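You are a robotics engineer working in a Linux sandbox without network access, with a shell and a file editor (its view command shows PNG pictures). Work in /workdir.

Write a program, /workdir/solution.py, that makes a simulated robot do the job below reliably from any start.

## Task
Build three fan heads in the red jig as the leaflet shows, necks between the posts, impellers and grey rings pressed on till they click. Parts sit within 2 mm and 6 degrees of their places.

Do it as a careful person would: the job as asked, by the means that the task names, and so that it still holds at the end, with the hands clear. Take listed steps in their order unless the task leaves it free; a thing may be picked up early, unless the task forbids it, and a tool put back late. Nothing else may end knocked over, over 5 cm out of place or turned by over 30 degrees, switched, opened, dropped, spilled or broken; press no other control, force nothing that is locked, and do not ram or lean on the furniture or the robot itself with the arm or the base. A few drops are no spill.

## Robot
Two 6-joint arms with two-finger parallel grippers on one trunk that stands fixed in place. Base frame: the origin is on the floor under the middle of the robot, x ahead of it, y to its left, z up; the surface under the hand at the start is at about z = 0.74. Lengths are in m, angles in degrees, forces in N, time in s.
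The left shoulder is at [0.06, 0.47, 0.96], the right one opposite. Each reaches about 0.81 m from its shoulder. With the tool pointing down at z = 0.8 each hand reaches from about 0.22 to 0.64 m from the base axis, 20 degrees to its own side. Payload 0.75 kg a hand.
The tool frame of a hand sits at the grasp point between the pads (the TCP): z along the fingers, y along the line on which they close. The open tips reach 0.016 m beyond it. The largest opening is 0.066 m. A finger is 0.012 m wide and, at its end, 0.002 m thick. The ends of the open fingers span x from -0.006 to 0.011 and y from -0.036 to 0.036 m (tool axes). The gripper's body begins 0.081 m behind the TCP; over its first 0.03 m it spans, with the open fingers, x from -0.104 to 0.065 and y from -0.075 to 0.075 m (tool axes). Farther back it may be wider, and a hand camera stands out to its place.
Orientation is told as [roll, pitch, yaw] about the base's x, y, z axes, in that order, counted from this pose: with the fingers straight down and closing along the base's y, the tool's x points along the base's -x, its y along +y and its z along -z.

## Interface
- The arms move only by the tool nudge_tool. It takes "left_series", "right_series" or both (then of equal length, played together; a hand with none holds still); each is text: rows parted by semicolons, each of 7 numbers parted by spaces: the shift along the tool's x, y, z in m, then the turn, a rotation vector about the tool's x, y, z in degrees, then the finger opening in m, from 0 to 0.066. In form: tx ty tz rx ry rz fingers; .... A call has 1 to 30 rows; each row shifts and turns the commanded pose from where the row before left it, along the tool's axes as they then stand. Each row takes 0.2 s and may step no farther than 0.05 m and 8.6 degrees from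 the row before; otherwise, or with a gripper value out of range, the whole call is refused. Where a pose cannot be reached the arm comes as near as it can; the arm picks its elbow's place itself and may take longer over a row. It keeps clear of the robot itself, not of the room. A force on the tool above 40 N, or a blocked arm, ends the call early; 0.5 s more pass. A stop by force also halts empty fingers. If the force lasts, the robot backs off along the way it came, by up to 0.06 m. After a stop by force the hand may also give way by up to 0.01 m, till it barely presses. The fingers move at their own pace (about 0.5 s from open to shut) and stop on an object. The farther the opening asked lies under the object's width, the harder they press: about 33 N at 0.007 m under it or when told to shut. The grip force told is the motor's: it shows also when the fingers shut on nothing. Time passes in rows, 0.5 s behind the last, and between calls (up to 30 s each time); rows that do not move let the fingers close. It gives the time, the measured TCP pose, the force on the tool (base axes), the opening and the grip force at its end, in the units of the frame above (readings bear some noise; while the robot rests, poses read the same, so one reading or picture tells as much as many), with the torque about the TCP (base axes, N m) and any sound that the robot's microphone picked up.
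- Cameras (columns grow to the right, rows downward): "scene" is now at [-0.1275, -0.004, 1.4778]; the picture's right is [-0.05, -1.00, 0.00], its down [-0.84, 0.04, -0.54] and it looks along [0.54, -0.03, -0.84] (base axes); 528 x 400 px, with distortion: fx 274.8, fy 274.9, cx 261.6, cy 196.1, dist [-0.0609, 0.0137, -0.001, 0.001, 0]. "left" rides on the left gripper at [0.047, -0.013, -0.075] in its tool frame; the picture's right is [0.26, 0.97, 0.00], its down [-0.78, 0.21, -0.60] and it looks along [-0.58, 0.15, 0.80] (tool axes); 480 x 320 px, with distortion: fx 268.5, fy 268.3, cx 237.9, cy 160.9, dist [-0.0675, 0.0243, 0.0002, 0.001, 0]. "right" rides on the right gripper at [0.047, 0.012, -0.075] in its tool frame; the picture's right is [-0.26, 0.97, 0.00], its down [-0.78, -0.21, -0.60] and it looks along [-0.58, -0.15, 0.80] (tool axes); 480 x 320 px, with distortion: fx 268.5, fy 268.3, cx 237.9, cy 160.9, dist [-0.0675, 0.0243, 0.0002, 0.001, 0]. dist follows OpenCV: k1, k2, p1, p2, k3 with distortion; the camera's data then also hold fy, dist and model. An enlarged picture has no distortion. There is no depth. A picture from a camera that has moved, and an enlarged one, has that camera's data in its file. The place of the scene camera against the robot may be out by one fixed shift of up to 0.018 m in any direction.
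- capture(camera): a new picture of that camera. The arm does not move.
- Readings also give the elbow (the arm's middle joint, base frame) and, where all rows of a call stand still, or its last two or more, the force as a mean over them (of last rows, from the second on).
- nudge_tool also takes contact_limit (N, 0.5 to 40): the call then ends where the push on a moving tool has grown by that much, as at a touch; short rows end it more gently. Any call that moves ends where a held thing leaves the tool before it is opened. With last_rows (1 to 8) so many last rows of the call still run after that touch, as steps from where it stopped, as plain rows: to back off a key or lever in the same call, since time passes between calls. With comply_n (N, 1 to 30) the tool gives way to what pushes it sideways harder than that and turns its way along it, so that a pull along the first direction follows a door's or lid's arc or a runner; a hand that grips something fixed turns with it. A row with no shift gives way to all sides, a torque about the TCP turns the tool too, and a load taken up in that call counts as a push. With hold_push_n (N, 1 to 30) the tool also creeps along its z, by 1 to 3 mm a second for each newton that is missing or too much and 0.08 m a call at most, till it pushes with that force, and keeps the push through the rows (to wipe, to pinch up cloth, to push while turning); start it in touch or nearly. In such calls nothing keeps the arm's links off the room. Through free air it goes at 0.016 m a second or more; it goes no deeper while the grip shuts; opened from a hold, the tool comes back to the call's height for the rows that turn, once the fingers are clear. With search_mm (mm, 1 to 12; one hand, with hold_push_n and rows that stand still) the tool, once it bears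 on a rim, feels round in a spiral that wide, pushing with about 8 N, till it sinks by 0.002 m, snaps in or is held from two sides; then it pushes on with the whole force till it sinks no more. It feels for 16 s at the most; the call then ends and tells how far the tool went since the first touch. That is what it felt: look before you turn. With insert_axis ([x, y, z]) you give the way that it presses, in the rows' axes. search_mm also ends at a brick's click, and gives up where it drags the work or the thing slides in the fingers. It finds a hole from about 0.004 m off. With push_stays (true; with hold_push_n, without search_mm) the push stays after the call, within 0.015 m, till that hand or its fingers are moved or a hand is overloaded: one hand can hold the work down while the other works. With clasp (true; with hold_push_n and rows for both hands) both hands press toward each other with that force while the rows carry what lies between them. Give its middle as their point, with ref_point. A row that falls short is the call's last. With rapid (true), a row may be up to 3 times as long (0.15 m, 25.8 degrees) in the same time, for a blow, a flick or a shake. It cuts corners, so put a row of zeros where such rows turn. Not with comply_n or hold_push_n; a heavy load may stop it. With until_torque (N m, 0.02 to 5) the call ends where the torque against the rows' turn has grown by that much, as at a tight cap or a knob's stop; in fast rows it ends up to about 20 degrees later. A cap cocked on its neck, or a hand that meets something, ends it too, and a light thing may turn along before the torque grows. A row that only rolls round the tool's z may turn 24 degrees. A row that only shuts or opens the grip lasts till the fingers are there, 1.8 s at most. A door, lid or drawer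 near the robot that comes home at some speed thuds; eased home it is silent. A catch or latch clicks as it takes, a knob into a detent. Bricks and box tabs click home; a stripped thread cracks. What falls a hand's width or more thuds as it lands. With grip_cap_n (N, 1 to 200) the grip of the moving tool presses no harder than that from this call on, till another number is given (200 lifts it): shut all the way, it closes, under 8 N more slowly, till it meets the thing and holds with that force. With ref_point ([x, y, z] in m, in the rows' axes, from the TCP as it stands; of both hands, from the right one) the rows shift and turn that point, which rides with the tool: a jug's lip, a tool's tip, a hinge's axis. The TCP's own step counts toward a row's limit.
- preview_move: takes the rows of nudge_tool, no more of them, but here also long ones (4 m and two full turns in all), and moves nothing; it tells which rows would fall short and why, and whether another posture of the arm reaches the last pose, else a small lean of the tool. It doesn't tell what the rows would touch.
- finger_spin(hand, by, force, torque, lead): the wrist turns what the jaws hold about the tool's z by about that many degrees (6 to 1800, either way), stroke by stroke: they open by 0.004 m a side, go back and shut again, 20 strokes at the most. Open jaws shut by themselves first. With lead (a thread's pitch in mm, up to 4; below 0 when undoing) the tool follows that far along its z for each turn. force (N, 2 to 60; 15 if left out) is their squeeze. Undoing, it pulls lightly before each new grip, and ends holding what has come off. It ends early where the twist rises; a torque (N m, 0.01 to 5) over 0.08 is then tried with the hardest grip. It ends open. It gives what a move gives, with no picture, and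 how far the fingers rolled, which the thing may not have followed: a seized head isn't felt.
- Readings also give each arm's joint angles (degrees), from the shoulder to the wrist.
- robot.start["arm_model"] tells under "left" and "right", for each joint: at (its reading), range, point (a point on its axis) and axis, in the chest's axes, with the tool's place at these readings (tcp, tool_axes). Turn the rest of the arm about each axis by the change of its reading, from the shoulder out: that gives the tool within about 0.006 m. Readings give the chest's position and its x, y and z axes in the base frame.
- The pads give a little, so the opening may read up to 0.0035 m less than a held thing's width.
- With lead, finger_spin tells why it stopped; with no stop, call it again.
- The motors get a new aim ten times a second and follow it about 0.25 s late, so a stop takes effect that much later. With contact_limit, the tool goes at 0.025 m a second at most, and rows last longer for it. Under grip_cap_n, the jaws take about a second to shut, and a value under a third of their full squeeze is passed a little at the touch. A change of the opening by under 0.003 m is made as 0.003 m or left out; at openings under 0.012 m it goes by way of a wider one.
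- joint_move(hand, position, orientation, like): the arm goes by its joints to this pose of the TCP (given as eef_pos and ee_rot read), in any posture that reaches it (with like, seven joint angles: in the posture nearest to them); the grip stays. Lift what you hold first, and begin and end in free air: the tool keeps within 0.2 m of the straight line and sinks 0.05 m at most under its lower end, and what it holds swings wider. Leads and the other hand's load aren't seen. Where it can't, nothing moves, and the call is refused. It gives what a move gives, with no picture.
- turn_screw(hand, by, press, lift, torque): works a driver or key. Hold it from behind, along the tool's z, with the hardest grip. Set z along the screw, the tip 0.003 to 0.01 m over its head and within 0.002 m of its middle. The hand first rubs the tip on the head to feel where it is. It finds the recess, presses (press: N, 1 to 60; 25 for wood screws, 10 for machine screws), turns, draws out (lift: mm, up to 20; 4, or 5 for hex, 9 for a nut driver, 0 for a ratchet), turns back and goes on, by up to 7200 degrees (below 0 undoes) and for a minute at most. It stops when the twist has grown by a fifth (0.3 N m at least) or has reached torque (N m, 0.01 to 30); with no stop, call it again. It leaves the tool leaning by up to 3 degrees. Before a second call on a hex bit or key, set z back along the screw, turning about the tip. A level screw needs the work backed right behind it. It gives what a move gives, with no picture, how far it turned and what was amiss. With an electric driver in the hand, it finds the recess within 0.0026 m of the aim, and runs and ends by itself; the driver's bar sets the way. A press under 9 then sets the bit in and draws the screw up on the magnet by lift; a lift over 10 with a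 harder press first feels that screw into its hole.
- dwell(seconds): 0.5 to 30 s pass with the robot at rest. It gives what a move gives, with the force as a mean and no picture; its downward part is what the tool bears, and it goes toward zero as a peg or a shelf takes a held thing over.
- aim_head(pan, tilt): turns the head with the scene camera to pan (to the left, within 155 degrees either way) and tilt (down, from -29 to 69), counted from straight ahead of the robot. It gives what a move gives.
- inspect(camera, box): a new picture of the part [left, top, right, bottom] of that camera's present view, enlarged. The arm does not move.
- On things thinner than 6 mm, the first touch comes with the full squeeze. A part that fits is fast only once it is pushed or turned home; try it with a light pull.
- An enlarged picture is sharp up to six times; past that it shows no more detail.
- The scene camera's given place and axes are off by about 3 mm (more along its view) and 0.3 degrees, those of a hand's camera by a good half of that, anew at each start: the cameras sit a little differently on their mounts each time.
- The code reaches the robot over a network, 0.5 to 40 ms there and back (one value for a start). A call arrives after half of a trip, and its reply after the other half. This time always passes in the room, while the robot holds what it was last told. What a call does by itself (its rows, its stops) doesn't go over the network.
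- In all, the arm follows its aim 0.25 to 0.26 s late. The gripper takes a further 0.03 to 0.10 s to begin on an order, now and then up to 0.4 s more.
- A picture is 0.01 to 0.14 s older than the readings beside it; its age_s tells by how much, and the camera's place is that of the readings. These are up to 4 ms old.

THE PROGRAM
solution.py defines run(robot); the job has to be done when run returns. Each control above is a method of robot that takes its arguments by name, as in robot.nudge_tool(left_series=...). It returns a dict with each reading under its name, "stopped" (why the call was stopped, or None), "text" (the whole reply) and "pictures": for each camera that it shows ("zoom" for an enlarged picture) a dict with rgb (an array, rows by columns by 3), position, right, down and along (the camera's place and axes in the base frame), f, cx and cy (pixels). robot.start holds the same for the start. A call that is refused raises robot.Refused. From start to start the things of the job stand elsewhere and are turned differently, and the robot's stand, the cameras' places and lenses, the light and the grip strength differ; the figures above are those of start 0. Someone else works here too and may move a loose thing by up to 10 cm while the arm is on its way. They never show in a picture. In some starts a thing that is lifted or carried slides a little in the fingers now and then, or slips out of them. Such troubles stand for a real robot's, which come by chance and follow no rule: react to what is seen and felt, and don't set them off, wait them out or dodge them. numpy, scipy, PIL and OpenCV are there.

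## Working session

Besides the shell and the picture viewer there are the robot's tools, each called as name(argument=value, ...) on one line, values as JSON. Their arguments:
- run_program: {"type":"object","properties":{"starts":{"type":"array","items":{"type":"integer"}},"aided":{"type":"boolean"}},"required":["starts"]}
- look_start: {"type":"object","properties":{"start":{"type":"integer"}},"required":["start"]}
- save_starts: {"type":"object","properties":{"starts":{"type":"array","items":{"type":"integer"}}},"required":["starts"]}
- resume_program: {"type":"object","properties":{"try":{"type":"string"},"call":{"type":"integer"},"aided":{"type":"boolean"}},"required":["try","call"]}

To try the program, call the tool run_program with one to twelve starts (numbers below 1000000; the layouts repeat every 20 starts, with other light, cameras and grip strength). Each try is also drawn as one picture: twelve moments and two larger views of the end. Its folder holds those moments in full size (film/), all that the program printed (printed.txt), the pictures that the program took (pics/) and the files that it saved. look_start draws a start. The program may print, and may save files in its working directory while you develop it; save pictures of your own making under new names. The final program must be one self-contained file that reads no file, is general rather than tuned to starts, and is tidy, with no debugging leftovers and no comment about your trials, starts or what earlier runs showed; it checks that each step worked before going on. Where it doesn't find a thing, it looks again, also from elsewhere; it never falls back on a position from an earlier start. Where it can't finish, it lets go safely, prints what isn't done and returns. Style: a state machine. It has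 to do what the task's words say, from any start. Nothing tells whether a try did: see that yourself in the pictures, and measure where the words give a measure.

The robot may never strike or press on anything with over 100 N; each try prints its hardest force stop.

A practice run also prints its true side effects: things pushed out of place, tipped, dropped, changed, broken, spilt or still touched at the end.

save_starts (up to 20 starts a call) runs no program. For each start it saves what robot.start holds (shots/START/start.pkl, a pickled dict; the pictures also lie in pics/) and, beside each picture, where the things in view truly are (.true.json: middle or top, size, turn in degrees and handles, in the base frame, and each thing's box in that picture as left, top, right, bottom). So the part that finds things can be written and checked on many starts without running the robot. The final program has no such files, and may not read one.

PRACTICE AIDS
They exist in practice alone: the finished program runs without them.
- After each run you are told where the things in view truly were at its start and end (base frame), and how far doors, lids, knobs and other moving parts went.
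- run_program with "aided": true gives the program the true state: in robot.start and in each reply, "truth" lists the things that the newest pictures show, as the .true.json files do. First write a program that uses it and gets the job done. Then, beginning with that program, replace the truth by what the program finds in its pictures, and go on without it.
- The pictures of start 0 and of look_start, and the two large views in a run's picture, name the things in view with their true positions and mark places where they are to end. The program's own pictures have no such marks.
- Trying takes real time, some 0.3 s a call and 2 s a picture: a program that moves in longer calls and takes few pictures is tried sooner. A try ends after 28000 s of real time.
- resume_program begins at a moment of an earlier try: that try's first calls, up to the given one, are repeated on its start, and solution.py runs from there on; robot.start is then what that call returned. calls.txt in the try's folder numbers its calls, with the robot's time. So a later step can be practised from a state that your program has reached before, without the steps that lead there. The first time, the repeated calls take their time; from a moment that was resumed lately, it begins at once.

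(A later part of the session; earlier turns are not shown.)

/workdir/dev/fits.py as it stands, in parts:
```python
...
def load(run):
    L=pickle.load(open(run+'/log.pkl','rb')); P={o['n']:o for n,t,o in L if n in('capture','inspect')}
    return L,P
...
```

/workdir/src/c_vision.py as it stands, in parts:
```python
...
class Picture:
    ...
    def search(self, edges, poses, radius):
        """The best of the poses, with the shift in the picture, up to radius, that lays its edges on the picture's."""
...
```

```bash
cd /workdir; cat > dev/lg.sh <<'E'
#!/bin/sh
# lg.sh RUN FROM TO : log lines without the jig fits
awk -v a=$2 -v b=$3 '$1>=a && $1<=b' /workdir/runs/$1/log.txt | grep -v "fit jig" | cut -c1-${4:-150}
E
cat > dev/calls.py <<'E'
"""calls.py RUN FROM TO"""
import pickle,sys,numpy as np
np.set_printoptions(linewidth=200,suppress=True,precision=1)
for n,t,o in pickle.load(open('/workdir/runs/'+sys.argv[1]+'/log.pkl','rb')):
    if n in('nudge_tool','joint_move') and int(sys.argv[2])<=o['n']<=int(sys.argv[3]):
        h=t.get('hand') or ('left' if 'left_series' in t else 'right')
        print(o['n'],h[0],np.array(o[h+'_eef_pos'])*1000,o[h+'_ee_rot'],'w%.1f'%(1000*o[h+'_width']),'f',o[h+'_wrist_force'],np.delete(o[h+'_joint angles'],2),t.get(h+'_series','').count(';')+1)
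E
chmod +x dev/lg.sh; dev/lg.sh 020_start41 462 500; python3 dev/calls.py 020_start41 478 496; grep -n "!!" runs/020_start4*/log.txt | grep -v snap | cut -c1-330
```

```text
 468   530 LIFT w 55.9 e [-1.6 -1.2 -0.4  0.2 -0.1  2.8]
 470   531       fit barrel 0.14/297 [-0.   0.2 -0.2 -0.1  0.2  1. ]
 470   531       fit barrel 0.82/300 [ 1.2  3.6  0.6  1.1 -1.6 -2. ]
 470   531     watch True slide [ 1.2  3.6  0.6  1.1 -1.6 -2. ]
 470   531 TRANSPORT
 471   536 PUT_DOWN
 472   536       fit barrel 0.84/299 [-0.1  0.1 -0.   0.1  0.2  0.1]
 472   536     watch True slide [-0.1  0.1 -0.   0.1  0.2  0.1]
 474   537     push 2.5 f [-0.4  1.   7.3]
 479   549 APPROACH right barrel [-185.1   62.5   -9.7] seat 2 t30 h88/88 c4
 482   558       fit barrel 0.72/327 [ 0.7  2.3  0.2 -0.   0.1 -1.1]
 482   558 GRASP
 484   560       fit barrel 0.79/319 [ 0.   0.1  0.  -0.1 -0.1 -0. ]
 495   569 ### SETBACK the fingers do not get round it
 495   569 APPROACH right barrel [-184.4   64.8   -9.5] seat 2 t30 h88/88 c4
 497   570       fit barrel 0.72/327 [ 1.5 -0.2 -0.1 -0.1 -0.1 -1.7]
 497   570 GRASP
 499   573       fit barrel 0.77/321 [-0.3 -0.1  0.2 -0.1  0.1 -0. ]
478 l [350.7 409.7 987.9] [11.0, 2.7, -106.2] w65.9 f [6.2, -2.3, 1.8] [ 13.1 -17.  122.6  -2.4  63.3 -92.5] 30
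479 l [302.3 468.  995. ] [-0.1, 9.4, -149.7] w65.9 f [6.4, -1.7, 1.4] [   5.1  -25.9  128.2   -5.9   70.2 -143. ] 6
480 r [380.1 -63.3 868.2] [13.4, 21.5, -59.4] w65.9 f [-6.7, -7.1, 1.4] [45.5 27.5 92.5 24.6 43.5 91.8] 30
481 r [353.3  -7.7 820.2] [-3.0, 27.5, -93.6] w65.9 f [-2.9, -3.0, 3.2] [ 51.1  36.6  87.5  29.8  38.4 123.2] 6
483 r [353.8  -4.9 792.8] [-3.2, 27.5, -94.6] w65.9 f [-1.1, -3.1, 4.0] [ 51.4  39.9  87.5  31.9  35.2 121.5] 2
485 r [354.3  -4.6 779.7] [-3.2, 27.3, -94.5] w65.9 f [-6.5, -7.9, 4.1] [ 51.4  41.6  87.1  32.5  34.2 120.6] 1
486 r [354.   -2.9 779.8] [-3.0, 27.9, -94.2] w65.9 f [1.9, 0.4, 6.3] [ 51.4  41.7  87.2  33.6  33.8 119.4] 1
487 r [353.6  -2.6 779.2] [-3.4, 28.0, -94.8] w65.9 f [0.5, 0.2, 7.1] [ 51.4  41.7  87.3  34.   33.7 119.6] 1
488 r [353.3  -2.7 778.8] [-3.4, 28.0, -94.7] w65.9 f [-0.1, 0.6, 8.2] [ 51.4  41.7  87.4  34.2  33.6 119.3] 1
489 r [353.4  -2.7 778.8] [-3.3, 28.0, -94.7] w65.9 f [2.5, 4.2, 8.1] [ 51.4  41.7  87.4  34.2  33.6 119.3] 1
490 r [353.4  -2.6 778.8] [-3.3, 28.1, -94.6] w65.9 f [1.4, 1.5, 8.3] [ 51.4  41.7  87.4  34.2  33.5 119.2] 1
491 r [352.7  -2.6 778.9] [-3.5, 28.1, -94.9] w65.9 f [2.6, 4.6, 8.2] [ 51.4  41.7  87.5  34.5  33.5 119.2] 1
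492 r [352.6  -2.5 778.9] [-3.5, 28.2, -94.9] w65.9 f [1.3, 2.6, 8.8] [ 51.4  41.7  87.5  34.5  33.5 119.2] 1
493 r [352.4  -2.1 779. ] [-3.2, 28.4, -94.2] w65.9 f [1.7, 4.5, 9.9] [ 51.4  41.7  87.6  34.9  33.3 118.2] 1
494 r [352.5  -2.3 778.9] [-3.4, 28.3, -94.6] w65.9 f [1.9, 2.0, 9.4] [ 51.5  41.7  87.6  34.8  33.3 118.7] 1
495 r [352.7  -2.4 778.9] [-3.3, 28.3, -94.7] w65.9 f [3.4, 5.3, 9.1] [ 51.5  41.7  87.7  34.7  33.2 118.7] 1
496 r [353.6  -5.8 822.9] [-2.6, 27.9, -94.5] w65.9 f [0.2, 0.8, 3.5] [ 51.4  36.1  87.9  29.5  37.5 124.5] 5
runs/020_start43/log.txt:480: 580   665   !! nudge_tool stopped in row 2 (right hand): the held thing left the tool; the commanded pose is now the measured one ['stopped in row 2 (right hand): the held thing left the tool; the commanded pose is now the measured one']
```

```bash
cd /workdir; dev/lg.sh 020_start43 520 590 | grep -v "  fit "; python3 dev/calls.py 020_start43 545 580
```

```text
 521   590     push 2.5 f [-0.3  0.2  5.6]
 526   603 APPROACH right barrel [-218.4    7.7   -9.7] seat 2 t30 h88/88 c4
 529   611 GRASP
 543   624 LIFT w 56.300000000000004 e [ 0.8 -2.3 -2.7 -0.2  0.1 -0. ]
 545   625     watch True slide [-0.1  0.1  1.4  0.3 -1.6 -1.2]
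 545   625 TRANSPORT
 546   627 ALIGN
 547   627     watch True slide [ 0.6  0.   0.3  0.1 -1.1  0.2] at [ 0.6 -5.5 40.7 -0.5 -0.8 -0.2] f [-14.7  -7.7   1.2]
 552   630     watch True slide [ 0.2 -0.1  0.2 -0.1 -0.4 -1. ] at [-0.   0.4 33.2 -0.1 -0.3 -0.7] f [-11.1  -5.4  -1.4]
 558   635 ### SETBACK the arm does not settle
 558   635 ALIGN
 559   635     watch True slide [ -0.1  -4.7  -0.3  -8.4  -6.  -78.5] at [ -0.8  -1.4   6.   -8.1  -5.9 -78.6] f [-8.9 -1.8  5.3]
 559   635 ### SETBACK it has slid in the fingers
 559   635 TRANSPORT
 560   639 PUT_DOWN
 561   639     watch True slide [-0.3  0.9  0.1  1.4  0.8 -0.2]
 563   640     push 2.5 f [-5.1 -9.7 15.1]
 565   643 APPROACH right barrel [-214.9    1.8  -10.6] seat 2 t30 h28/28 c6
 568   652 GRASP
 579   664 LIFT w 55.599999999999994 e [ 0.6 -0.4 -0.1  0.5 -0.4  0.7]
 580   665   !! nudge_tool stopped in row 2 (right hand): the held thing left the tool; the commanded pose is now the measured one ['stopped in row 2 
546 r [ 546.7 -117.3  848.7] [-4.1, 31.6, -94.0] w56.3 f [-14.7, -7.7, 1.2] [ 26.6  49.5  58.3  33.1  63.1 106.4] 10
548 r [ 548.  -112.5  841. ] [-4.6, 31.7, -95.0] w56.3 f [-9.9, -5.9, 1.4] [ 27.   50.7  57.5  33.4  62.3 107.3] 1
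549 r [ 547.3 -111.6  844.9] [-4.8, 32.0, -94.6] w56.3 f [-10.7, -4.7, 1.7] [ 27.   50.7  56.8  33.6  63.3 107.2] 1
550 r [ 547.7 -111.8  839.3] [-4.9, 32.0, -94.5] w56.3 f [-4.9, -1.3, 1.8] [ 26.9  51.3  56.8  33.9  63.  106.6] 1
551 r [ 546.8 -111.7  841.1] [-5.1, 32.1, -94.0] w56.3 f [-11.1, -5.4, -1.4] [ 26.8  51.3  56.4  34.   63.7 106.2] 1
553 r [ 548.6 -109.   827.5] [-5.0, 33.0, -93.8] w56.2 f [-11.4, -4.4, 9.5] [ 26.8  53.   56.2  35.4  62.3 104.5] 1
554 r [ 548.4 -108.1  826.8] [-5.2, 33.3, -93.8] w56.2 f [-3.0, -0.8, 11.5] [ 26.8  53.2  56.1  35.8  62.3 104.3] 1
555 r [ 548.3 -107.8  826.5] [-5.1, 33.4, -93.6] w56.2 f [-12.5, -4.4, 12.0] [ 26.8  53.3  56.   35.8  62.4 104.1] 1
556 r [ 548.1 -107.6  826.5] [-5.0, 33.5, -93.2] w56.2 f [1.8, 3.0, 12.2] [ 26.8  53.3  56.   35.9  62.4 103.8] 1
557 r [ 546.4 -105.9  823.5] [-5.4, 33.3, -93.5] w56.2 f [-3.5, 0.1, 9.2] [ 27.   53.6  56.   35.9  62.3 104. ] 1
558 r [ 546.7 -109.   814. ] [-5.6, 32.4, -93.7] w56.0 f [-8.9, -1.8, 5.3] [ 26.9  54.3  56.1  35.2  62.  104.1] 1
560 r [329.2 -13.6 792.6] [-1.4, 30.7, -94.7] w55.9 f [1.2, 2.5, 3.6] [ 53.1  35.7  97.3  40.6  26.8 114. ] 11
562 r [329.7 -13.5 787.6] [-1.6, 30.4, -95.0] w55.9 f [-7.2, -11.4, 10.5] [ 53.1  36.5  96.9  40.5  26.6 114.2] 1
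563 r [330.5 -13.3 786.1] [-1.3, 30.5, -94.9] w55.9 f [-5.1, -9.7, 15.1] [ 53.1  36.7  96.9  40.7  26.2 113.9] 1
564 r [330.5 -13.3 786.3] [-1.5, 30.5, -95.0] w65.9 f [-1.2, -1.2, 1.4] [ 53.1  36.7  96.9  40.8  26.4 113.9] 2
565 r [329.  -16.5 815.9] [-1.6, 29.7, -94.6] w65.9 f [1.6, 1.2, -6.8] [ 53.   32.7  96.9  35.1  30.2 119.6] 3
566 r [320.8  -2.9 828.2] [-4.6, 20.9, 107.6] w65.9 f [-7.7, -18.6, 1.8] [ 67.1  56.1  46.1 -17.   90.9 -39.7] 30
567 r [322.4  -7.1 818.1] [2.7, 27.8, 126.5] w65.9 f [-7.4, -19.4, 1.8] [ 68.5  60.5  41.2 -21.9  95.8 -56.3] 5
569 r [325.9 -14.4 794.9] [-1.5, 28.6, -151.7] w65.9 f [4.1, 11.0, -6.2] [  65.5   35.4   96.5  -34.6   28.2 -115.3] 12
571 r [326.3 -14.  797.5] [-1.6, 28.5, -153.4] w65.9 f [-2.1, -8.3, 1.9] [  65.8   35.3   95.9  -34.7   29.5 -113.7] 1
572 r [325.2 -14.7 797. ] [-1.3, 28.3, -153.7] w65.9 f [0.0, -1.4, 0.4] [  65.9   35.3   95.9  -34.6   30.  -113.4] 1
573 r [325.6 -14.5 797.4] [-1.4, 28.5, -153.9] w65.9 f [2.2, 2.4, 0.8] [  66.    35.3   95.9  -35.2   30.  -112.5] 1
574 r [324.5 -14.1 797.3] [-1.4, 28.5, -153.9] w65.9 f [2.0, -0.1, 1.9] [  66.2   35.3   95.9  -35.3   30.  -112.4] 1
575 r [324.5 -13.9 797.2] [-1.4, 28.6, -153.8] w65.9 f [1.7, 6.2, 0.9] [  66.2   35.3   95.9  -35.3   30.  -112.3] 1
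576 r [324.5 -14.2 796.5] [-1.4, 28.6, -153.8] w65.9 f [2.5, 4.5, 0.7] [  66.2   35.3   96.1  -35.6   29.8 -112.1] 1
577 r [323.  -14.9 781.2] [-1.5, 28.0, -153.6] w65.9 f [-1.4, 0.0, 4.5] [  66.1   37.2   96.1  -36.3   28.3 -111.2] 1
578 r [323.7 -15.2 780.4] [-1.4, 28.0, -153.1] w65.9 f [0.3, 3.7, 0.4] [  65.9   37.2   96.2  -36.2   28.  -111.8] 1
579 r [323.6 -15.4 780.1] [-1.2, 28.0, -152.5] w55.6 f [0.0, 3.0, 1.8] [  65.9   37.2   96.3  -36.2   27.8 -112.4] 3
580 r [323.6 -14.3 805.9] [-1.2, 27.8, -152.5] w0.0 f [0.6, -0.8, -1.1] [  65.9   34.2   95.7  -32.1   31.  -117. ] 2
```

```bash
cd /workdir; grep -h "FOUND\|SETBACK none" runs/020_start4*/log.txt; dev/lg.sh 020_start43 47 122 | grep -v "  fit \|watch\|push"; dev/lg.sh 020_start44 76 100 | grep -v "watch\|push"; grep -h "watch" runs/020_start4*/log.txt runs/019*/log.txt | python3 -c "
import sys,re,numpy as np
for l in sys.stdin:
    v=np.array(re.search(r'slide \[(.*?)\]',l)[1].split(),float)
    if np.abs(v[:3]).max()>2 or np.abs(v[3:]).max()>4: print(l[:120].rstrip())
"
```

```text
  47    70    FOUND 18 Counter({'ring': 3, 'ille': 3, 'rier': 3, 'rrel': 3, 'otor': 3, 'ller': 3})
  47    68    FOUND 18 Counter({'ring': 3, 'ille': 3, 'rier': 3, 'rrel': 3, 'otor': 3, 'ller': 3})
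  47    70    FOUND 18 Counter({'ring': 3, 'ille': 3, 'rier': 3, 'otor': 3, 'rrel': 3, 'ller': 3})
 105   135 ### SETBACK none is found within reach
 120   142    FOUND 18 Counter({'ring': 3, 'rier': 3, 'rrel': 3, 'otor': 3, 'ller': 3, 'ille': 1})
  47    69    FOUND 18 Counter({'ring': 3, 'ille': 3, 'rier': 3, 'rrel': 3, 'otor': 3, 'ller': 3})
  94   117    FOUND 18 Counter({'ring': 3, 'rier': 3, 'rrel': 3, 'otor': 3, 'ller': 3, 'ille': 2})
  47    70    FOUND 18 Counter({'ring': 3, 'ille': 3, 'rier': 3, 'otor': 3, 'rrel': 3, 'ller': 3})
  47    70 APPROACH left rear grille [-36.8 223.4  -6.1] seat 0 t30 h-8/-4 c4
  49    89 GRASP
  55    94 LIFT w 54.199999999999996 e [-0.3  0.1  0.8  0.1 -0.8  0.7]
  57    95 TRANSPORT
  58    97 ALIGN
  64   100 LOWER [-0.2 -0.4 -4.4  0.2 -0.3 -0.6]
  66   101 SETTLE
  73   108 RELEASE
  76   111 VERIFY
  77   111    SEATED rear grille 0 True [-0.1  0.5  0. ]
  77   111 APPROACH left rear grille [-38.8 317.9  -6.1] seat 1 t30 h-4/-12 c8
  79   114 GRASP
  86   120 LIFT w 53.3 e [-0.6 -0.2 -0.5  0.4 -1.2  1.1]
  88   121 TRANSPORT
  89   124 ALIGN
  97   128 LOWER [ 0.2 -0.1 -3.2 -0.1 -0.2 -0.8]
  99   129 SETTLE
 101   131 RELEASE
 104   135 VERIFY
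 105   135    SEATED rear grille 1 True [ 0.4 -0.6  0. ]
 105   135 ### SETBACK none is found within reach
 105   135 LOOK_AGAIN
 110   142 SURVEY
 120   142    FOUND 18 Counter({'ring': 3, 'rier': 3, 'rrel': 3, 'otor': 3, 'ller': 3, 'ille': 1})
 120   142 APPROACH left rear grille [-44.1 405.5  -6.2] seat None t26 h-24/-76 c15
  76   108 RELEASE
  79   111 VERIFY
  80   111       fit rear grille 0.89/353 [-0.3  0.3  0.1 -0.5  0.2  0.1]
  80   111    SEATED rear grille 0 True [0.7 0.5 0. ]
  80   111 APPROACH left rear grille [ 66.8 323.8  -6. ] seat 1 t30 h-4/-12 c7
  82   114       fit rear grille 0.02/340 [-0.  14.1 -0.  -0.   0.   0.6]
  82   114 ### SETBACK it is not where it was
  82   114 SURVEY
  94   117    FOUND 18 Counter({'ring': 3, 'rier': 3, 'rrel': 3, 'otor': 3, 'ller': 3, 'ille': 2})
  94   117 APPROACH left rear grille [ 72.  239.7  -5.9] seat 1 t30 h-4/-12 c7
  96   134       fit rear grille 0.90/353 [-0.6  0.8 -0.  -0.1 -0.  -3.1]
  96   134 GRASP
  98   135       fit rear grille 0.85/353 [ 0.  -0.2 -0.2  0.1  0.  -0.2]
  55    94     watch True slide [ 2.1  0.   1.   1.5  0.  -0.3]
 470   531     watch True slide [ 1.2  3.6  0.6  1.1 -1.6 -2. ]
 117   149     watch True slide [ 2.7  1.  -0.4 -0.1  0.1  0.2]
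 645   638     watch True slide [  1.1  -6.    0.6  -7.5  10.7 122.5] at [ -8.1   4.    7.   -7.8  11.  125. ] f [-5.  -
  88   121     watch True slide [ 2.9 -0.3  0.9 -1.4 -0.1  1.4]
 270   329     watch True slide [ 2.3 -0.2 -1.5 -1.  -5.5 -0.4]
 277   336     watch True slide [-1.8  2.1  2.2  7.   5.6  0.2] at [-1.7  3.  16.1  6.8  6.1 -0.9] f [6.4 5.8 0.8]
 517   584     watch True slide [-1.4  2.3 -0.1  2.   1.1 -2.3]
 559   635     watch True slide [ -0.1  -4.7  -0.3  -8.4  -6.  -78.5] at [ -0.8  -1.4   6.   -8.1  -5.9 -78.6] f [-8.9 -
 185   227     watch True slide [-0.3  1.3  1.2  4.2  1.2  0.1]
 204   252     watch True slide [ 2.   0.1  0.7  0.3 -6.  -0.4] at [ 1.8  0.4 29.   0.4 -6.  -0.3] f [0.1 0.1 4. ]
 418   478     watch True slide [ 2.4  1.   0.1 -1.3 -2.2  0.8]
 778   840     watch True slide [ 2.1  0.2  1.1  0.4  0.2 -1.1]
 158   191     watch True slide [2.3 3.6 0.1 0.6 1.1 1.6]
 183   211     watch True slide [ 1.8  3.6 -0.1  5.8 -0.9 -0.4]
```

```bash
cd /workdir; dev/lg.sh 020_start43 266 292 130; dev/lg.sh 020_start44 183 212 130 | grep -v push; python3 dev/fits.py runs/020_start43 270,277,283 3 1.0; cp /tmp/a.png /tmp/b.png;  python3 dev/fits.py runs/020_start44 185,202,204 3 1.0; python3 -c "
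import cv2,numpy as np
cv2.imwrite('/tmp/a.png',np.vstack([cv2.imread('/tmp/b.png'),cv2.imread('/tmp/a.png')]))"
```

```text
 268   328 LIFT w 16.5 e [-1.4  0.2  0.2 -0.4 -0.8 -0.6]
 270   329       fit motor 0.52/52 [ 0.3 -0.1 -0.1 -0.1  0.3 -0. ]
 270   329       fit motor 0.96/49 [ 2.3 -0.2 -1.5 -1.  -5.5 -0.4]
 270   329     watch True slide [ 2.3 -0.2 -1.5 -1.  -5.5 -0.4]
 270   329 TRANSPORT
 271   333 ALIGN
 272   333       fit motor 0.77/52 [ 0.  -0.1 -0.1 -0.2 -0.3  0. ]
 272   333     watch True slide [ 0.  -0.1 -0.1 -0.2 -0.3  0. ] at [-2.5  1.7 23.9 -0.3 -0.   0.4] f [-7.  -5.3  1.3]
 277   336       fit motor 0.52/50 [ 0.1 -0.  -0.1 -0.1 -0.2  0. ]
 277   336       fit motor 0.67/54 [-1.8  2.1  2.2  7.   5.6  0.2]
 277   336     watch True slide [-1.8  2.1  2.2  7.   5.6  0.2] at [-1.7  3.  16.1  6.8  6.1 -0.9] f [6.4 5.8 0.8]
 281   339 LOWER [ 0.3 -0.  -3.1  0.1 -0.3 -0. ]
 282   340     push 2 f [-7.  -5.8  5. ]
 283   340       fit motor 0.64/53 [-0.1  0.2 -0.1 -0.  -0.2  0. ]
 283   340     watch True slide [-0.1  0.2 -0.1 -0.  -0.2  0. ] at [-0.9  0.1  2.5 -0.3  0.1 -0.3] f [-7.  -5.8  5. ]
 283   340 SETTLE
 284   341     push 7 f [-2.4 -1.9 11.9]
 285   342     push 1 f [-2.8 -2.7  5. ]
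 286   343     push 1 f [-4.8 -2.2  4.7]
 287   344     push 1 f [-4.  -2.8  5. ]
 288   345     push 1 f [-10.   -9.3   4.6]
 289   346     push 1 f [-11.1  -9.6   4.1]
 289   346 RELEASE
 292   350 VERIFY
 183   224       fit motor 0.96/48 [-0.3  0.8 -0.  -1.1 -0.5 -0. ]
 183   224     watch True slide [-0.3  0.8 -0.  -1.1 -0.5 -0. ]
 183   224 TRANSPORT
 184   227 PUT_DOWN
 185   227       fit motor 0.60/50 [-0.   0.   0.2  0.   0.1 -0. ]
 185   227       fit motor 0.67/48 [-0.3  1.3  1.2  4.2  1.2  0.1]
 185   227       fit motor 0.67/49 [-1.3  0.8  1.2  2.7  4.1  0.1]
 185   227     watch True slide [-0.3  1.3  1.2  4.2  1.2  0.1]
 191   236 APPROACH left motor [-206.8    6.1   -9.7] seat 0 t30 h-72/-52 c3
 194   244       fit motor 0.73/63 [ 0.  -3.3  0.   0.   0.   5.5]
 194   244 GRASP
 196   245       fit motor 0.70/63 [-0.3  0.   0.1 -0.   0.1 -0. ]
 200   249 LIFT w 16.2 e [-0.7  0.5 -0.6 -0.3  0.5 -0.2]
 202   250       fit motor 0.81/48 [ 0.3 -0.   0.1 -0.1  0.5 -0. ]
 202   250     watch True slide [ 0.3 -0.   0.1 -0.1  0.5 -0. ]
 202   250 TRANSPORT
 203   252 ALIGN
 204   252       fit motor 0.61/49 [-0. -0.  0. -0.  0. -0.]
 204   252       fit motor 0.70/50 [ 2.   0.1  0.7  0.3 -6.  -0.4]
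 204   252     watch True slide [ 2.   0.1  0.7  0.3 -6.  -0.4] at [ 1.8  0.4 29.   0.4 -6.  -0.3] f [0.1 0.1 4. ]
 208   254       fit motor 0.88/50 [ 0.   0.  -0.1  0.1 -0.  -0. ]
 208   254     watch True slide [ 0.   0.  -0.1  0.1 -0.  -0. ] at [-0.1 -0.  13.4 -0.3 -0.7  4.4] f [-11.6   6.8   2.6]
 208   254 LOWER [ 0.1  0.  -4.4  0.3  0.7 -4.4]
 210   255       fit motor 0.89/47 [-0.1  0.1 -0.   0.1  0.1 -0. ]
 210   255     watch True slide [-0.1  0.1 -0.   0.1  0.1 -0. ] at [-0.2  0.4  4.5  0.4 -0.2  3.8] f [-10.2   6.6   3.1]
 212   256       fit motor 0.89/47 [-0.   0.1 -0.   0.1  0.1 -0. ]
 212   256     watch True slide [-0.   0.1 -0.   0.1  0.1 -0. ] at [ 0.2  0.   1.6  0.6 -0.3  3.1] f [-11.2   6.9   7.1]
 212   256 SETTLE
```

```bash
cd /workdir && wc -l src/*.py && cat dev/mk.sh dev/x5.py dev/log.py
```

```text
  151 src/a_geometry.py
  111 src/b_shapes.py
  178 src/c_vision.py
  177 src/d_arm.py
  109 src/e_bench.py
   76 src/f_plan.py
  401 src/g_job.py
 1203 total
#!/bin/sh
cd /workdir; cat src/[a-m]_*.py dev/log.py "$@" > solution.py
def traced(name):
    f = getattr(Job, name)
    def g(s, *a, **k):
        NOW['state'] = name; c = s.carry
        if name == 'approach': x = (s.arm.name, s.part.kind.name, s.part.pose.p, 'seat', c.seat, 't%d h%d/%d c%.0f' % (c.tilt, c.first_heading, c.last_heading, c.cost))
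        elif name == 'lift': x = ('w', s.arm.width, 'e', s.arm.error(FINGERTIPS, c.first_tool @ FINGERTIPS))
        elif name == 'lower': x = (s.arm.error(s.held, s.target.raised(s.part.kind.mouth)),)
        else: x = ()
        say(name.upper(), *x); p = s.part
        r = f(s, *a, **k)
        if name == 'verify' and p.seat is not None: say('   SEATED', p.kind.name, p.seat, p.done, p.pose.p - SEATS[p.seat].raised(p.kind.seated).p)
        if name == 'survey': say('   FOUND', len(s.bench.parts), Counter(p.kind.name[-4:] for p in s.bench.parts if p.seat is None))
        return r
    g.__name__ = name; setattr(Job, name, g)
for n in dir(Job):
    if n in 'begin calibrate survey look_again approach grasp lift transport put_down align lower press settle release verify lose_sight recover abandon inspect finish search upright'.split(): traced(n)
_sb = Job.setback
def _setback(s, what, state): say('### SETBACK', what); return _sb(s, '[%d] %s' % (NOW['n'], what), state)
Job.setback = _setback
_w = Job.watch
def _watch(s, *a, **k):
    h = s.held; r = _w(s, *a, **k); t = s.arm.tool
    say('    watch', r, 'slide', (t @ h).step_to(t @ s.held), *(('at', Pose(s.target.p + s.part.kind.seated * UP, s.target.R).step_to(s.part.pose), 'f', s.arm.force) if s.target and NOW['state'] not in ('lift', 'put_down') else ()))
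    return r
Job.watch = _watch
_st = Arm.step
def _step(s, frame, goal, push=0.0, **k):
    r = _st(s, frame, goal, push, **k)
    if push: say('    push', push, 'f', s.force)
    return r
Arm.step = _step
def run(robot):
    t=time.time()
    try: Job(Logged(robot)).run()
    except Exception: traceback.print_exc(file=sys.stdout)
    save(); print('real %.0f cpu %.0f calls %d'%(time.time()-t,time.process_time(),NOW['n']))


import pickle, time, traceback, sys
np.set_printoptions(linewidth=200, suppress=True, precision=1, legacy='1.25')
LOG = []; TXT = []; NOW = {'t': 0, 'n': 0}
def plain(v):
    if isinstance(v, Pose): return ('Pose', v.p, v.R)
    if isinstance(v, (list, tuple)): return [plain(x) for x in v]
    return v
class Logged:
    def __init__(s, r): s.r = r; s.start = r.start; s.Refused = r.Refused; LOG.append(('start', {}, r.start))
    def __getattr__(s, n):
        def f(**k):
            o = getattr(s.r, n)(**k); NOW['n'] += 1; NOW['t'] = o.get('t', NOW['t'])
            c = dict(o); c['n'] = NOW['n']
            if o.get('pictures'):
                c['pictures'] = {a: dict(b, rgb=cv2.imencode('.png', b['rgb'])[1]) for a, b in o['pictures'].items()}
            LOG.append((n, k, c))
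            extra = [l for l in o['text'].split('\n') if n not in ('capture', 'inspect') and not l.startswith(('t:', 'left_', 'right_', 'left joints', 'right joints', 'chest', 'head pan'))]
            if extra or o.get('stopped'): say('  !!', n, o.get('stopped'), extra)
            return o
        return f
def say(*a): TXT.append('%4d %5.0f ' % (NOW['n'], NOW['t']) + ' '.join(str(x) for x in a))
def note(tag, **k):
    LOG.append(('note', tag, k))
    if tag != 'stiff': say('   ', tag, *['%s=%s' % (a, round(b, 2) if isinstance(b, float) else b) for a, b in k.items()])
_fit = Fit.__init__
def _logged_fit(s, picture, shape, guess, doubt, others=(), *a, **k):
    _fit(s, picture, shape, guess, doubt, others, *a, **k)
    if picture.size[0] == 528 and NOW.get('state') in ('survey', 'begin'): return
    names = {id(K.shape): K.name for K in LEAFLET_ORDER}; names[id(JIG)] = 'jig'
    nm = names.get(id(shape), 'built' if not shape.solids else 'fingers')
    LOG.append(('fit', nm, dict(n=NOW['n'], camera=plain(picture.camera), guess=plain(guess), pose=plain(s.pose), match=s.match, count=s.count, doubt=doubt, a=plain(a), k={x: plain(y) for x, y in k.items()},
        others=[(names.get(id(o), 'fingers'), plain(p)) for o, p in others], edges=s.edges.astype(np.float32) if s.count else None, agrees=s.agrees if s.count else None)))
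    say('      fit', nm, '%.2f/%d' % (s.match, s.count), guess.step_to(s.pose))
Fit.__init__ = _logged_fit
def save():
    with open('log.txt', 'w') as f: f.write('\n'.join(TXT) + '\n')
    with open('log.pkl', 'wb') as f: pickle.dump(LOG, f)
def traced(name):
    f = getattr(Job, name)
    def g(s, *a, **k):
        NOW['state'] = name; c = s.carry
        say(name, *((s.arm.name, s.part.kind.name, s.part.pose.p, 'seat', c.seat, 't%d h%d/%d' % (c.tilt, c.first_heading, c.last_heading)) if name == 'approach' else ()))
        return f(s, *a, **k)
    g.__name__ = name; setattr(Job, name, g)
```

```bash
cd /workdir && cat src/a_*.py src/b_*.py
```

```text
from collections import Counter

import cv2
import numpy as np
from scipy.ndimage import gaussian_filter1d
from scipy.optimize import least_squares
from scipy.spatial import ConvexHull
from scipy.spatial.transform import Rotation

UP = np.array([0.0, 0.0, 1.0])


# ---------------------------------------------------------------- geometry

def rotation(x=0.0, y=0.0, z=0.0):
    """Matrix of a rotation vector."""
    return cv2.Rodrigues(np.radians([x, y, z]))[0]


def wrapped(angle):
    return (angle + 180.0) % 360.0 - 180.0


def unit(v):
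    return v / (np.linalg.norm(v, axis=-1, keepdims=True) + 1e-12)


class Pose:
    """A place and a turn; `a @ b` chains poses or carries points."""

    def __init__(self, p=(0, 0, 0), R=np.eye(3)):
        self.p, self.R = np.array(p, float), R

    def __matmul__(self, other):
        if isinstance(other, Pose):
            return Pose(self @ other.p, self.R @ other.R)
        return np.asarray(other, float) @ self.R.T + self.p

    def inverse(self):
        return Pose(-self.p @ self.R, self.R.T)

    def moved(self, step):
        """Shifted by step[:3] and turned about its own origin by step[3:], in the outer axes."""
        return Pose(self.p + step[:3], rotation(*step[3:]) @ self.R)

    def raised(self, height):
        return Pose(self.p + height * UP, self.R)

    def step_to(self, other):
        turn = Rotation.from_matrix(other.R @ self.R.T).as_rotvec(degrees=True)
        return np.r_[other.p - self.p, turn]

    @property
    def tilt(self):
        return np.degrees(np.arccos(np.clip(self.R[2, 2], -1, 1)))

    @property
    def yaw(self):
        return np.degrees(np.arctan2(self.R[1, 0] - self.R[0, 1], self.R[0, 0] + self.R[1, 1]))


class Tube:
    """A solid ring about the z axis."""

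    def __init__(self, inner, outer, bottom, top):
        self.inner, self.outer, self.bottom, self.top = inner or -99.0, outer, bottom, top

    def distance(self, points):
        r, z = np.hypot(points[..., 0], points[..., 1]), points[..., 2]
        return np.maximum(np.maximum(r - self.outer, self.inner - r), np.maximum(z - self.top, self.bottom - z))

    def blocks(self, eye, points, margin):
        """Which sight lines from the points to the eye pass through the solid, grown by margin."""
        ray = eye - points + 1e-9
        ends = (np.array([[self.bottom - margin], [self.top + margin]]) - points[:, 2]) / ray[:, 2]
        first, last = np.clip(np.sort(ends, axis=0), 0, 1)
        nearest = -(points[:, :2] * ray[:, :2]).sum(1) / (ray[:, :2] ** 2).sum(1)
        r = [np.hypot(*(points[:, :2] + t[:, None] * ray[:, :2]).T)
             for t in (np.clip(nearest, first, last), first, last)]
        return (last > first) & (r[0] < self.outer + margin) & (np.maximum(r[1], r[2]) > self.inner - margin)


class Hull:
    """The convex solid round some corners."""

    def __init__(self, corners):
        planes = np.unique(ConvexHull(corners).equations.round(6), axis=0)
        self.normals, self.offsets = planes[:, :3], planes[:, 3]

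    def distance(self, points):
        return (points @ self.normals.T + self.offsets).max(-1)

    def blocks(self, eye, points, margin):
        outside = points @ self.normals.T + self.offsets - margin
        rate = (eye - points) @ self.normals.T + 1e-9
        crossing = -outside / rate
        first = np.where(rate < 0, crossing, 0).max(1).clip(0)
        return first < np.where(rate > 0, crossing, 1).min(1).clip(None, 1)


def box(xs, ys, zs):
    return Hull([(x, y, z) for x in xs for y in ys for z in zs])


# An edge is a table with a row for each sample point.  CONTRAST is the change of colour on crossing
# it to the left of its direction (zero: any change).  It shows only to an eye toward which FACE
# points by a cosine of LEAST or more.
POINT, TANGENT, CONTRAST, FACE, LEAST = slice(0, 3), slice(3, 6), slice(6, 9), slice(9, 12), 12
BRIGHT, RED, BLUE, ANY = unit(np.array([[1.0, 1, 1], [1, -1, 0], [-1, 0, 1], [0, 0, 0]]))


def curve(points, contrast, wall=0, least=0.1):
    """An edge through the points.  With wall=1 (-1) the wall on its right (left) must face the eye."""
    points = np.asarray(points, float)
    tangents = unit(np.gradient(points, axis=0))
    face = wall * np.cross(tangents, UP) if wall else np.tile(UP, (len(points), 1))
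    return np.c_[points, tangents, np.tile(contrast, (len(points), 1)), face, np.full(len(points), least)]


def circle(r, z, contrast, at=(0, 0), **sight):
    angles = np.linspace(0, 2 * np.pi, int(24 + 2.4 * r), endpoint=False)
    return curve(np.c_[at[0] + r * np.cos(angles), at[1] + r * np.sin(angles), z + 0 * angles], contrast, **sight)


def line(a, b, contrast, spacing=2.5, **sight):
    count = max(3, int(np.linalg.norm(np.subtract(a, b)) / spacing))
    return curve(np.linspace(a, b, count + 2)[1:-1], contrast, **sight)


def carried(edges, pose):
    edges = edges.copy()
    edges[:, POINT] = pose @ edges[:, POINT]
    edges[:, TANGENT] = edges[:, TANGENT] @ pose.R.T
    edges[:, FACE] = edges[:, FACE] @ pose.R.T
    return edges


class Shape:
    """Solids, which hide things and stand in the way, and the edges by which the shape is seen."""

    def __init__(self, solids, edges):
        self.solids, self.edges = solids, np.vstack(edges)

    def distance(self, pose, points):
        local = pose.inverse() @ points
        return np.min([solid.distance(local) for solid in self.solids], axis=0)

    def hides(self, pose, eye, points, margin):
        back = pose.inverse()
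        eye, points = back @ eye, back @ points
        return np.any([solid.blocks(eye, points, margin) for solid in self.solids], axis=0)


# ---------------------------------------------------------------- the things
# The world's origin is the middle seat of the jig, on the plate; x runs away from the posts.
# A part's origin is the middle of its foot.

JIG_HEIGHT = 750.0
MAT, TRAY, POST_HEIGHT = -9.7, -6.2, 36.5
SEATS = [Pose((0, y, 0)) for y in (95, 0, -95)]


def jig_shape():
    solids, edges = [box((-61.85, 45.15), (-145.1, 145.1), (MAT, 0))], []
    corners = np.array([(45.15, -145.1, 0), (45.15, 145.1, 0), (-61.85, 145.1, 0), (-61.85, -145.1, 0)])
    for a, b in zip(corners, np.roll(corners, -1, axis=0)):
        edges += [line(a, b, RED, 4, wall=-1, least=0.02), line(a - 8.3 * UP, b - 8.3 * UP, RED, 4, wall=1)]
    edges += [circle(5.0, 1.4, -RED, (x, y)) for x in (34.2, -47.8) for y in (-47.55, 47.55)]
    for seat in SEATS:
        y = seat.p[1]
        edges += [circle(33.5, 3.95, BRIGHT, (0, y), wall=1, least=0.25)[::2],
                  circle(29.15, 3.0, -BRIGHT, (0, y), wall=-1, least=0.25)[::2]]
        solids += [box((-52, -36), (y + side * 9.5, y + side * 15.5), (0, POST_HEIGHT)) for side in (-1, 1)]
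    return Shape(solids, edges)


def blade_edges():
    u = np.linspace(0.1, 0.9, 8)
    bow = u * (1 - u)
    lower = 8 + 13 * u, -54.9 + 8.3 * u - 14.4 * bow, 2.5 - 0.3 * u
    rim = 21 - 0.2 * u + 6.5 * bow, -46.6 * (1 - u), 2.3 + 9.3 * u
    upper = 20.8 - 12.8 * u, -19.7 * u - 15.5 * bow, 11.6 - 0.4 * u
    return [curve(np.c_[r * np.cos(np.radians(a + turn)), r * np.sin(np.radians(a + turn)), z], -BRIGHT, least=least)
            for turn in np.arange(7) * 360 / 7 for (r, a, z), least in ((lower, 0.85), (rim, 0.1), (upper, 0.85))]


def finger_edge(side, opening, back, front, outer):
    """A point of a finger's front or rear edge, inside or outside, that far back from its tip."""
    x = 8.3 + 0.19 * back if front else -1.4 - 0.36 * back
    y = min(2.7 + 0.48 * back, 27.5) if outer else 0.1 * back
    return np.array([x, side * (opening / 2 + y), 16 - back])


def gripper_shape(opening):
    solids, edges = [], []
    for side in (-1, 1):
        corners = [finger_edge(side, opening, back, front, outer)
                   for back in (0, 52, 70) for front in (0, 1) for outer in (0, 1)]
        bulge = [finger_edge(side, opening, back, 1, outer) + (10, 0, 0) for back in (62, 80) for outer in (0, 1)]
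        solids += [Hull(corners), Hull(corners[4:] + bulge)]
        for a, b, spacing in (((0, 1, 1), (30, 1, 1), 1.5), ((0, 0, 0), (0, 1, 0), 1), ((45, 0, 0), (0, 0, 0), 2)):
            edges.append(line(finger_edge(side, opening, *a), finger_edge(side, opening, *b),
                              side * BRIGHT, spacing, least=-1))
    return Shape(solids, edges)


def gripper_skin(opening):
    """Points on those faces of the gripper that can meet something."""
    points = [np.linspace(finger_edge(side, opening, back, 0, outer), finger_edge(side, opening, back, 1, outer), 5)
              for side in (-1, 1) for outer in (0, 1) for back in np.arange(0, 8.1, 0.6) ** 2]
    points += [np.linspace((x, -y, z), (x, y, z), y // 3)
               for x, y, z in ((-104, 22, -94), (-114, 22, -120), (-85, 22, -100), (-25, 75, -73), (-45, 15, -85))]
    return np.vstack(points)


class Kind:
    """One kind of part.

    grip: radius and height at which the fingertips take it.  seated: the height of its foot in the
    finished head.  mouth: the height of its foot where it begins to engage; entry: where it begins to
    pass close by other parts.  period: the angle after which it looks the same, 0 if it is round.
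    """

    def __init__(self, name, solids, edges, grip, seated, mouth, entry=0, period=0, clicks=False):
        self.name, self.shape, self.period, self.clicks = name, Shape(solids, edges), period, clicks
        self.grip_radius, self.grip_height = grip
        self.seated, self.mouth, self.entry = seated, mouth, max(mouth, entry)
        self.leeway = np.clip((mouth - seated) / 2, 2.2, 3.2)
        self.radius = max(solid.outer for solid in solids if isinstance(solid, Tube))
        self.height = max(solid.top for solid in solids if isinstance(solid, Tube))
        self.opening = min(66.0, 2 * self.grip_radius + 10)

    def turned(self, pose):
        """The pose in all the turns that look different."""
        return [pose.moved([0, 0, 0, 0, 0, yaw]) for yaw in np.arange(0, self.period, 6.5)]


JIG = jig_shape()
GRILLE = Kind("rear grille", [Tube(23.4, 28, 0, 12), Tube(23.4, 25.1, 12, 17), Tube(9.2, 12, 0, 11.3)],
              [circle(28.05, 11.9, BRIGHT), circle(25.2, 17, BRIGHT), circle(23.45, 17, -BRIGHT),
               circle(12, 11.9, BRIGHT), circle(9.2, 11.3, -BRIGHT)],
              grip=(28, 8.5), seated=0, mouth=4)
MOTOR = Kind("motor", [Tube(0, 9, 0, 19.4), Tube(0, 1.5, 20, 28)],
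             [circle(8.55, 20, ANY), circle(3.6, 21, -BLUE)[::2], circle(1.2, 27.5, ANY)[::2],
              circle(9, 3.5, BRIGHT, wall=1, least=0.2), circle(9, 0.7, -BRIGHT, wall=1, least=0.2)],
             grip=(9, 16.3), seated=3, mouth=12)
IMPELLER = Kind("impeller", [Tube(0, 7.9, 0, 15), Tube(0, 22, 0, 1.7)], [circle(7.9, 15.5, ANY)] + blade_edges(),
                grip=(8, 12.6), seated=24.3, mouth=32, period=360 / 7, clicks=True)
BARREL = Kind("barrel", [Tube(23.35, 28.5, 5.5, 31), Tube(25.55, 28.5, 0, 35.6), box((-50.5, -28), (-9, 9), (10, 26))],
              [circle(28.6, 36, BRIGHT), circle(25.55, 35.6, -BRIGHT), circle(23.35, 30.9, -BRIGHT),
               circle(23.35, 5.5, -BRIGHT)[::2], line((-28, 9, 26), (-44, 9, 26), BRIGHT, 1),
               line((-44, -9, 26), (-28, -9, 26), BRIGHT, 1)],
              grip=(28.5, 28), seated=12, mouth=17, entry=41, period=360)
CARRIER = Kind("circuit board carrier", [Tube(23.15, 25, 0, 7.9), Tube(0, 16.5, 0, 15.2)],
               [circle(25.1, 8.5, BRIGHT), circle(23.3, 8.5, -BRIGHT), circle(16.6, 16.5, BRIGHT),
                circle(15.2, 16.5, -BRIGHT)],
               grip=(16.5, 13), seated=43, mouth=48)
RING = Kind("grey ring", [Tube(21.85, 28.45, 5.2, 11.4), Tube(25.5, 28.45, 0, 11.8)],
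            [circle(28.45, 12, BRIGHT), circle(21.85, 11.4, -BRIGHT), circle(21.85, 5.2, ANY)[::2]],
            grip=(28.4, 7.5), seated=48, mouth=51, clicks=True)
LEAFLET_ORDER = (GRILLE, MOTOR, IMPELLER, BARREL, CARRIER, RING)
SITS_ON = {MOTOR: GRILLE, IMPELLER: MOTOR, BARREL: GRILLE, CARRIER: BARREL, RING: BARREL}
```

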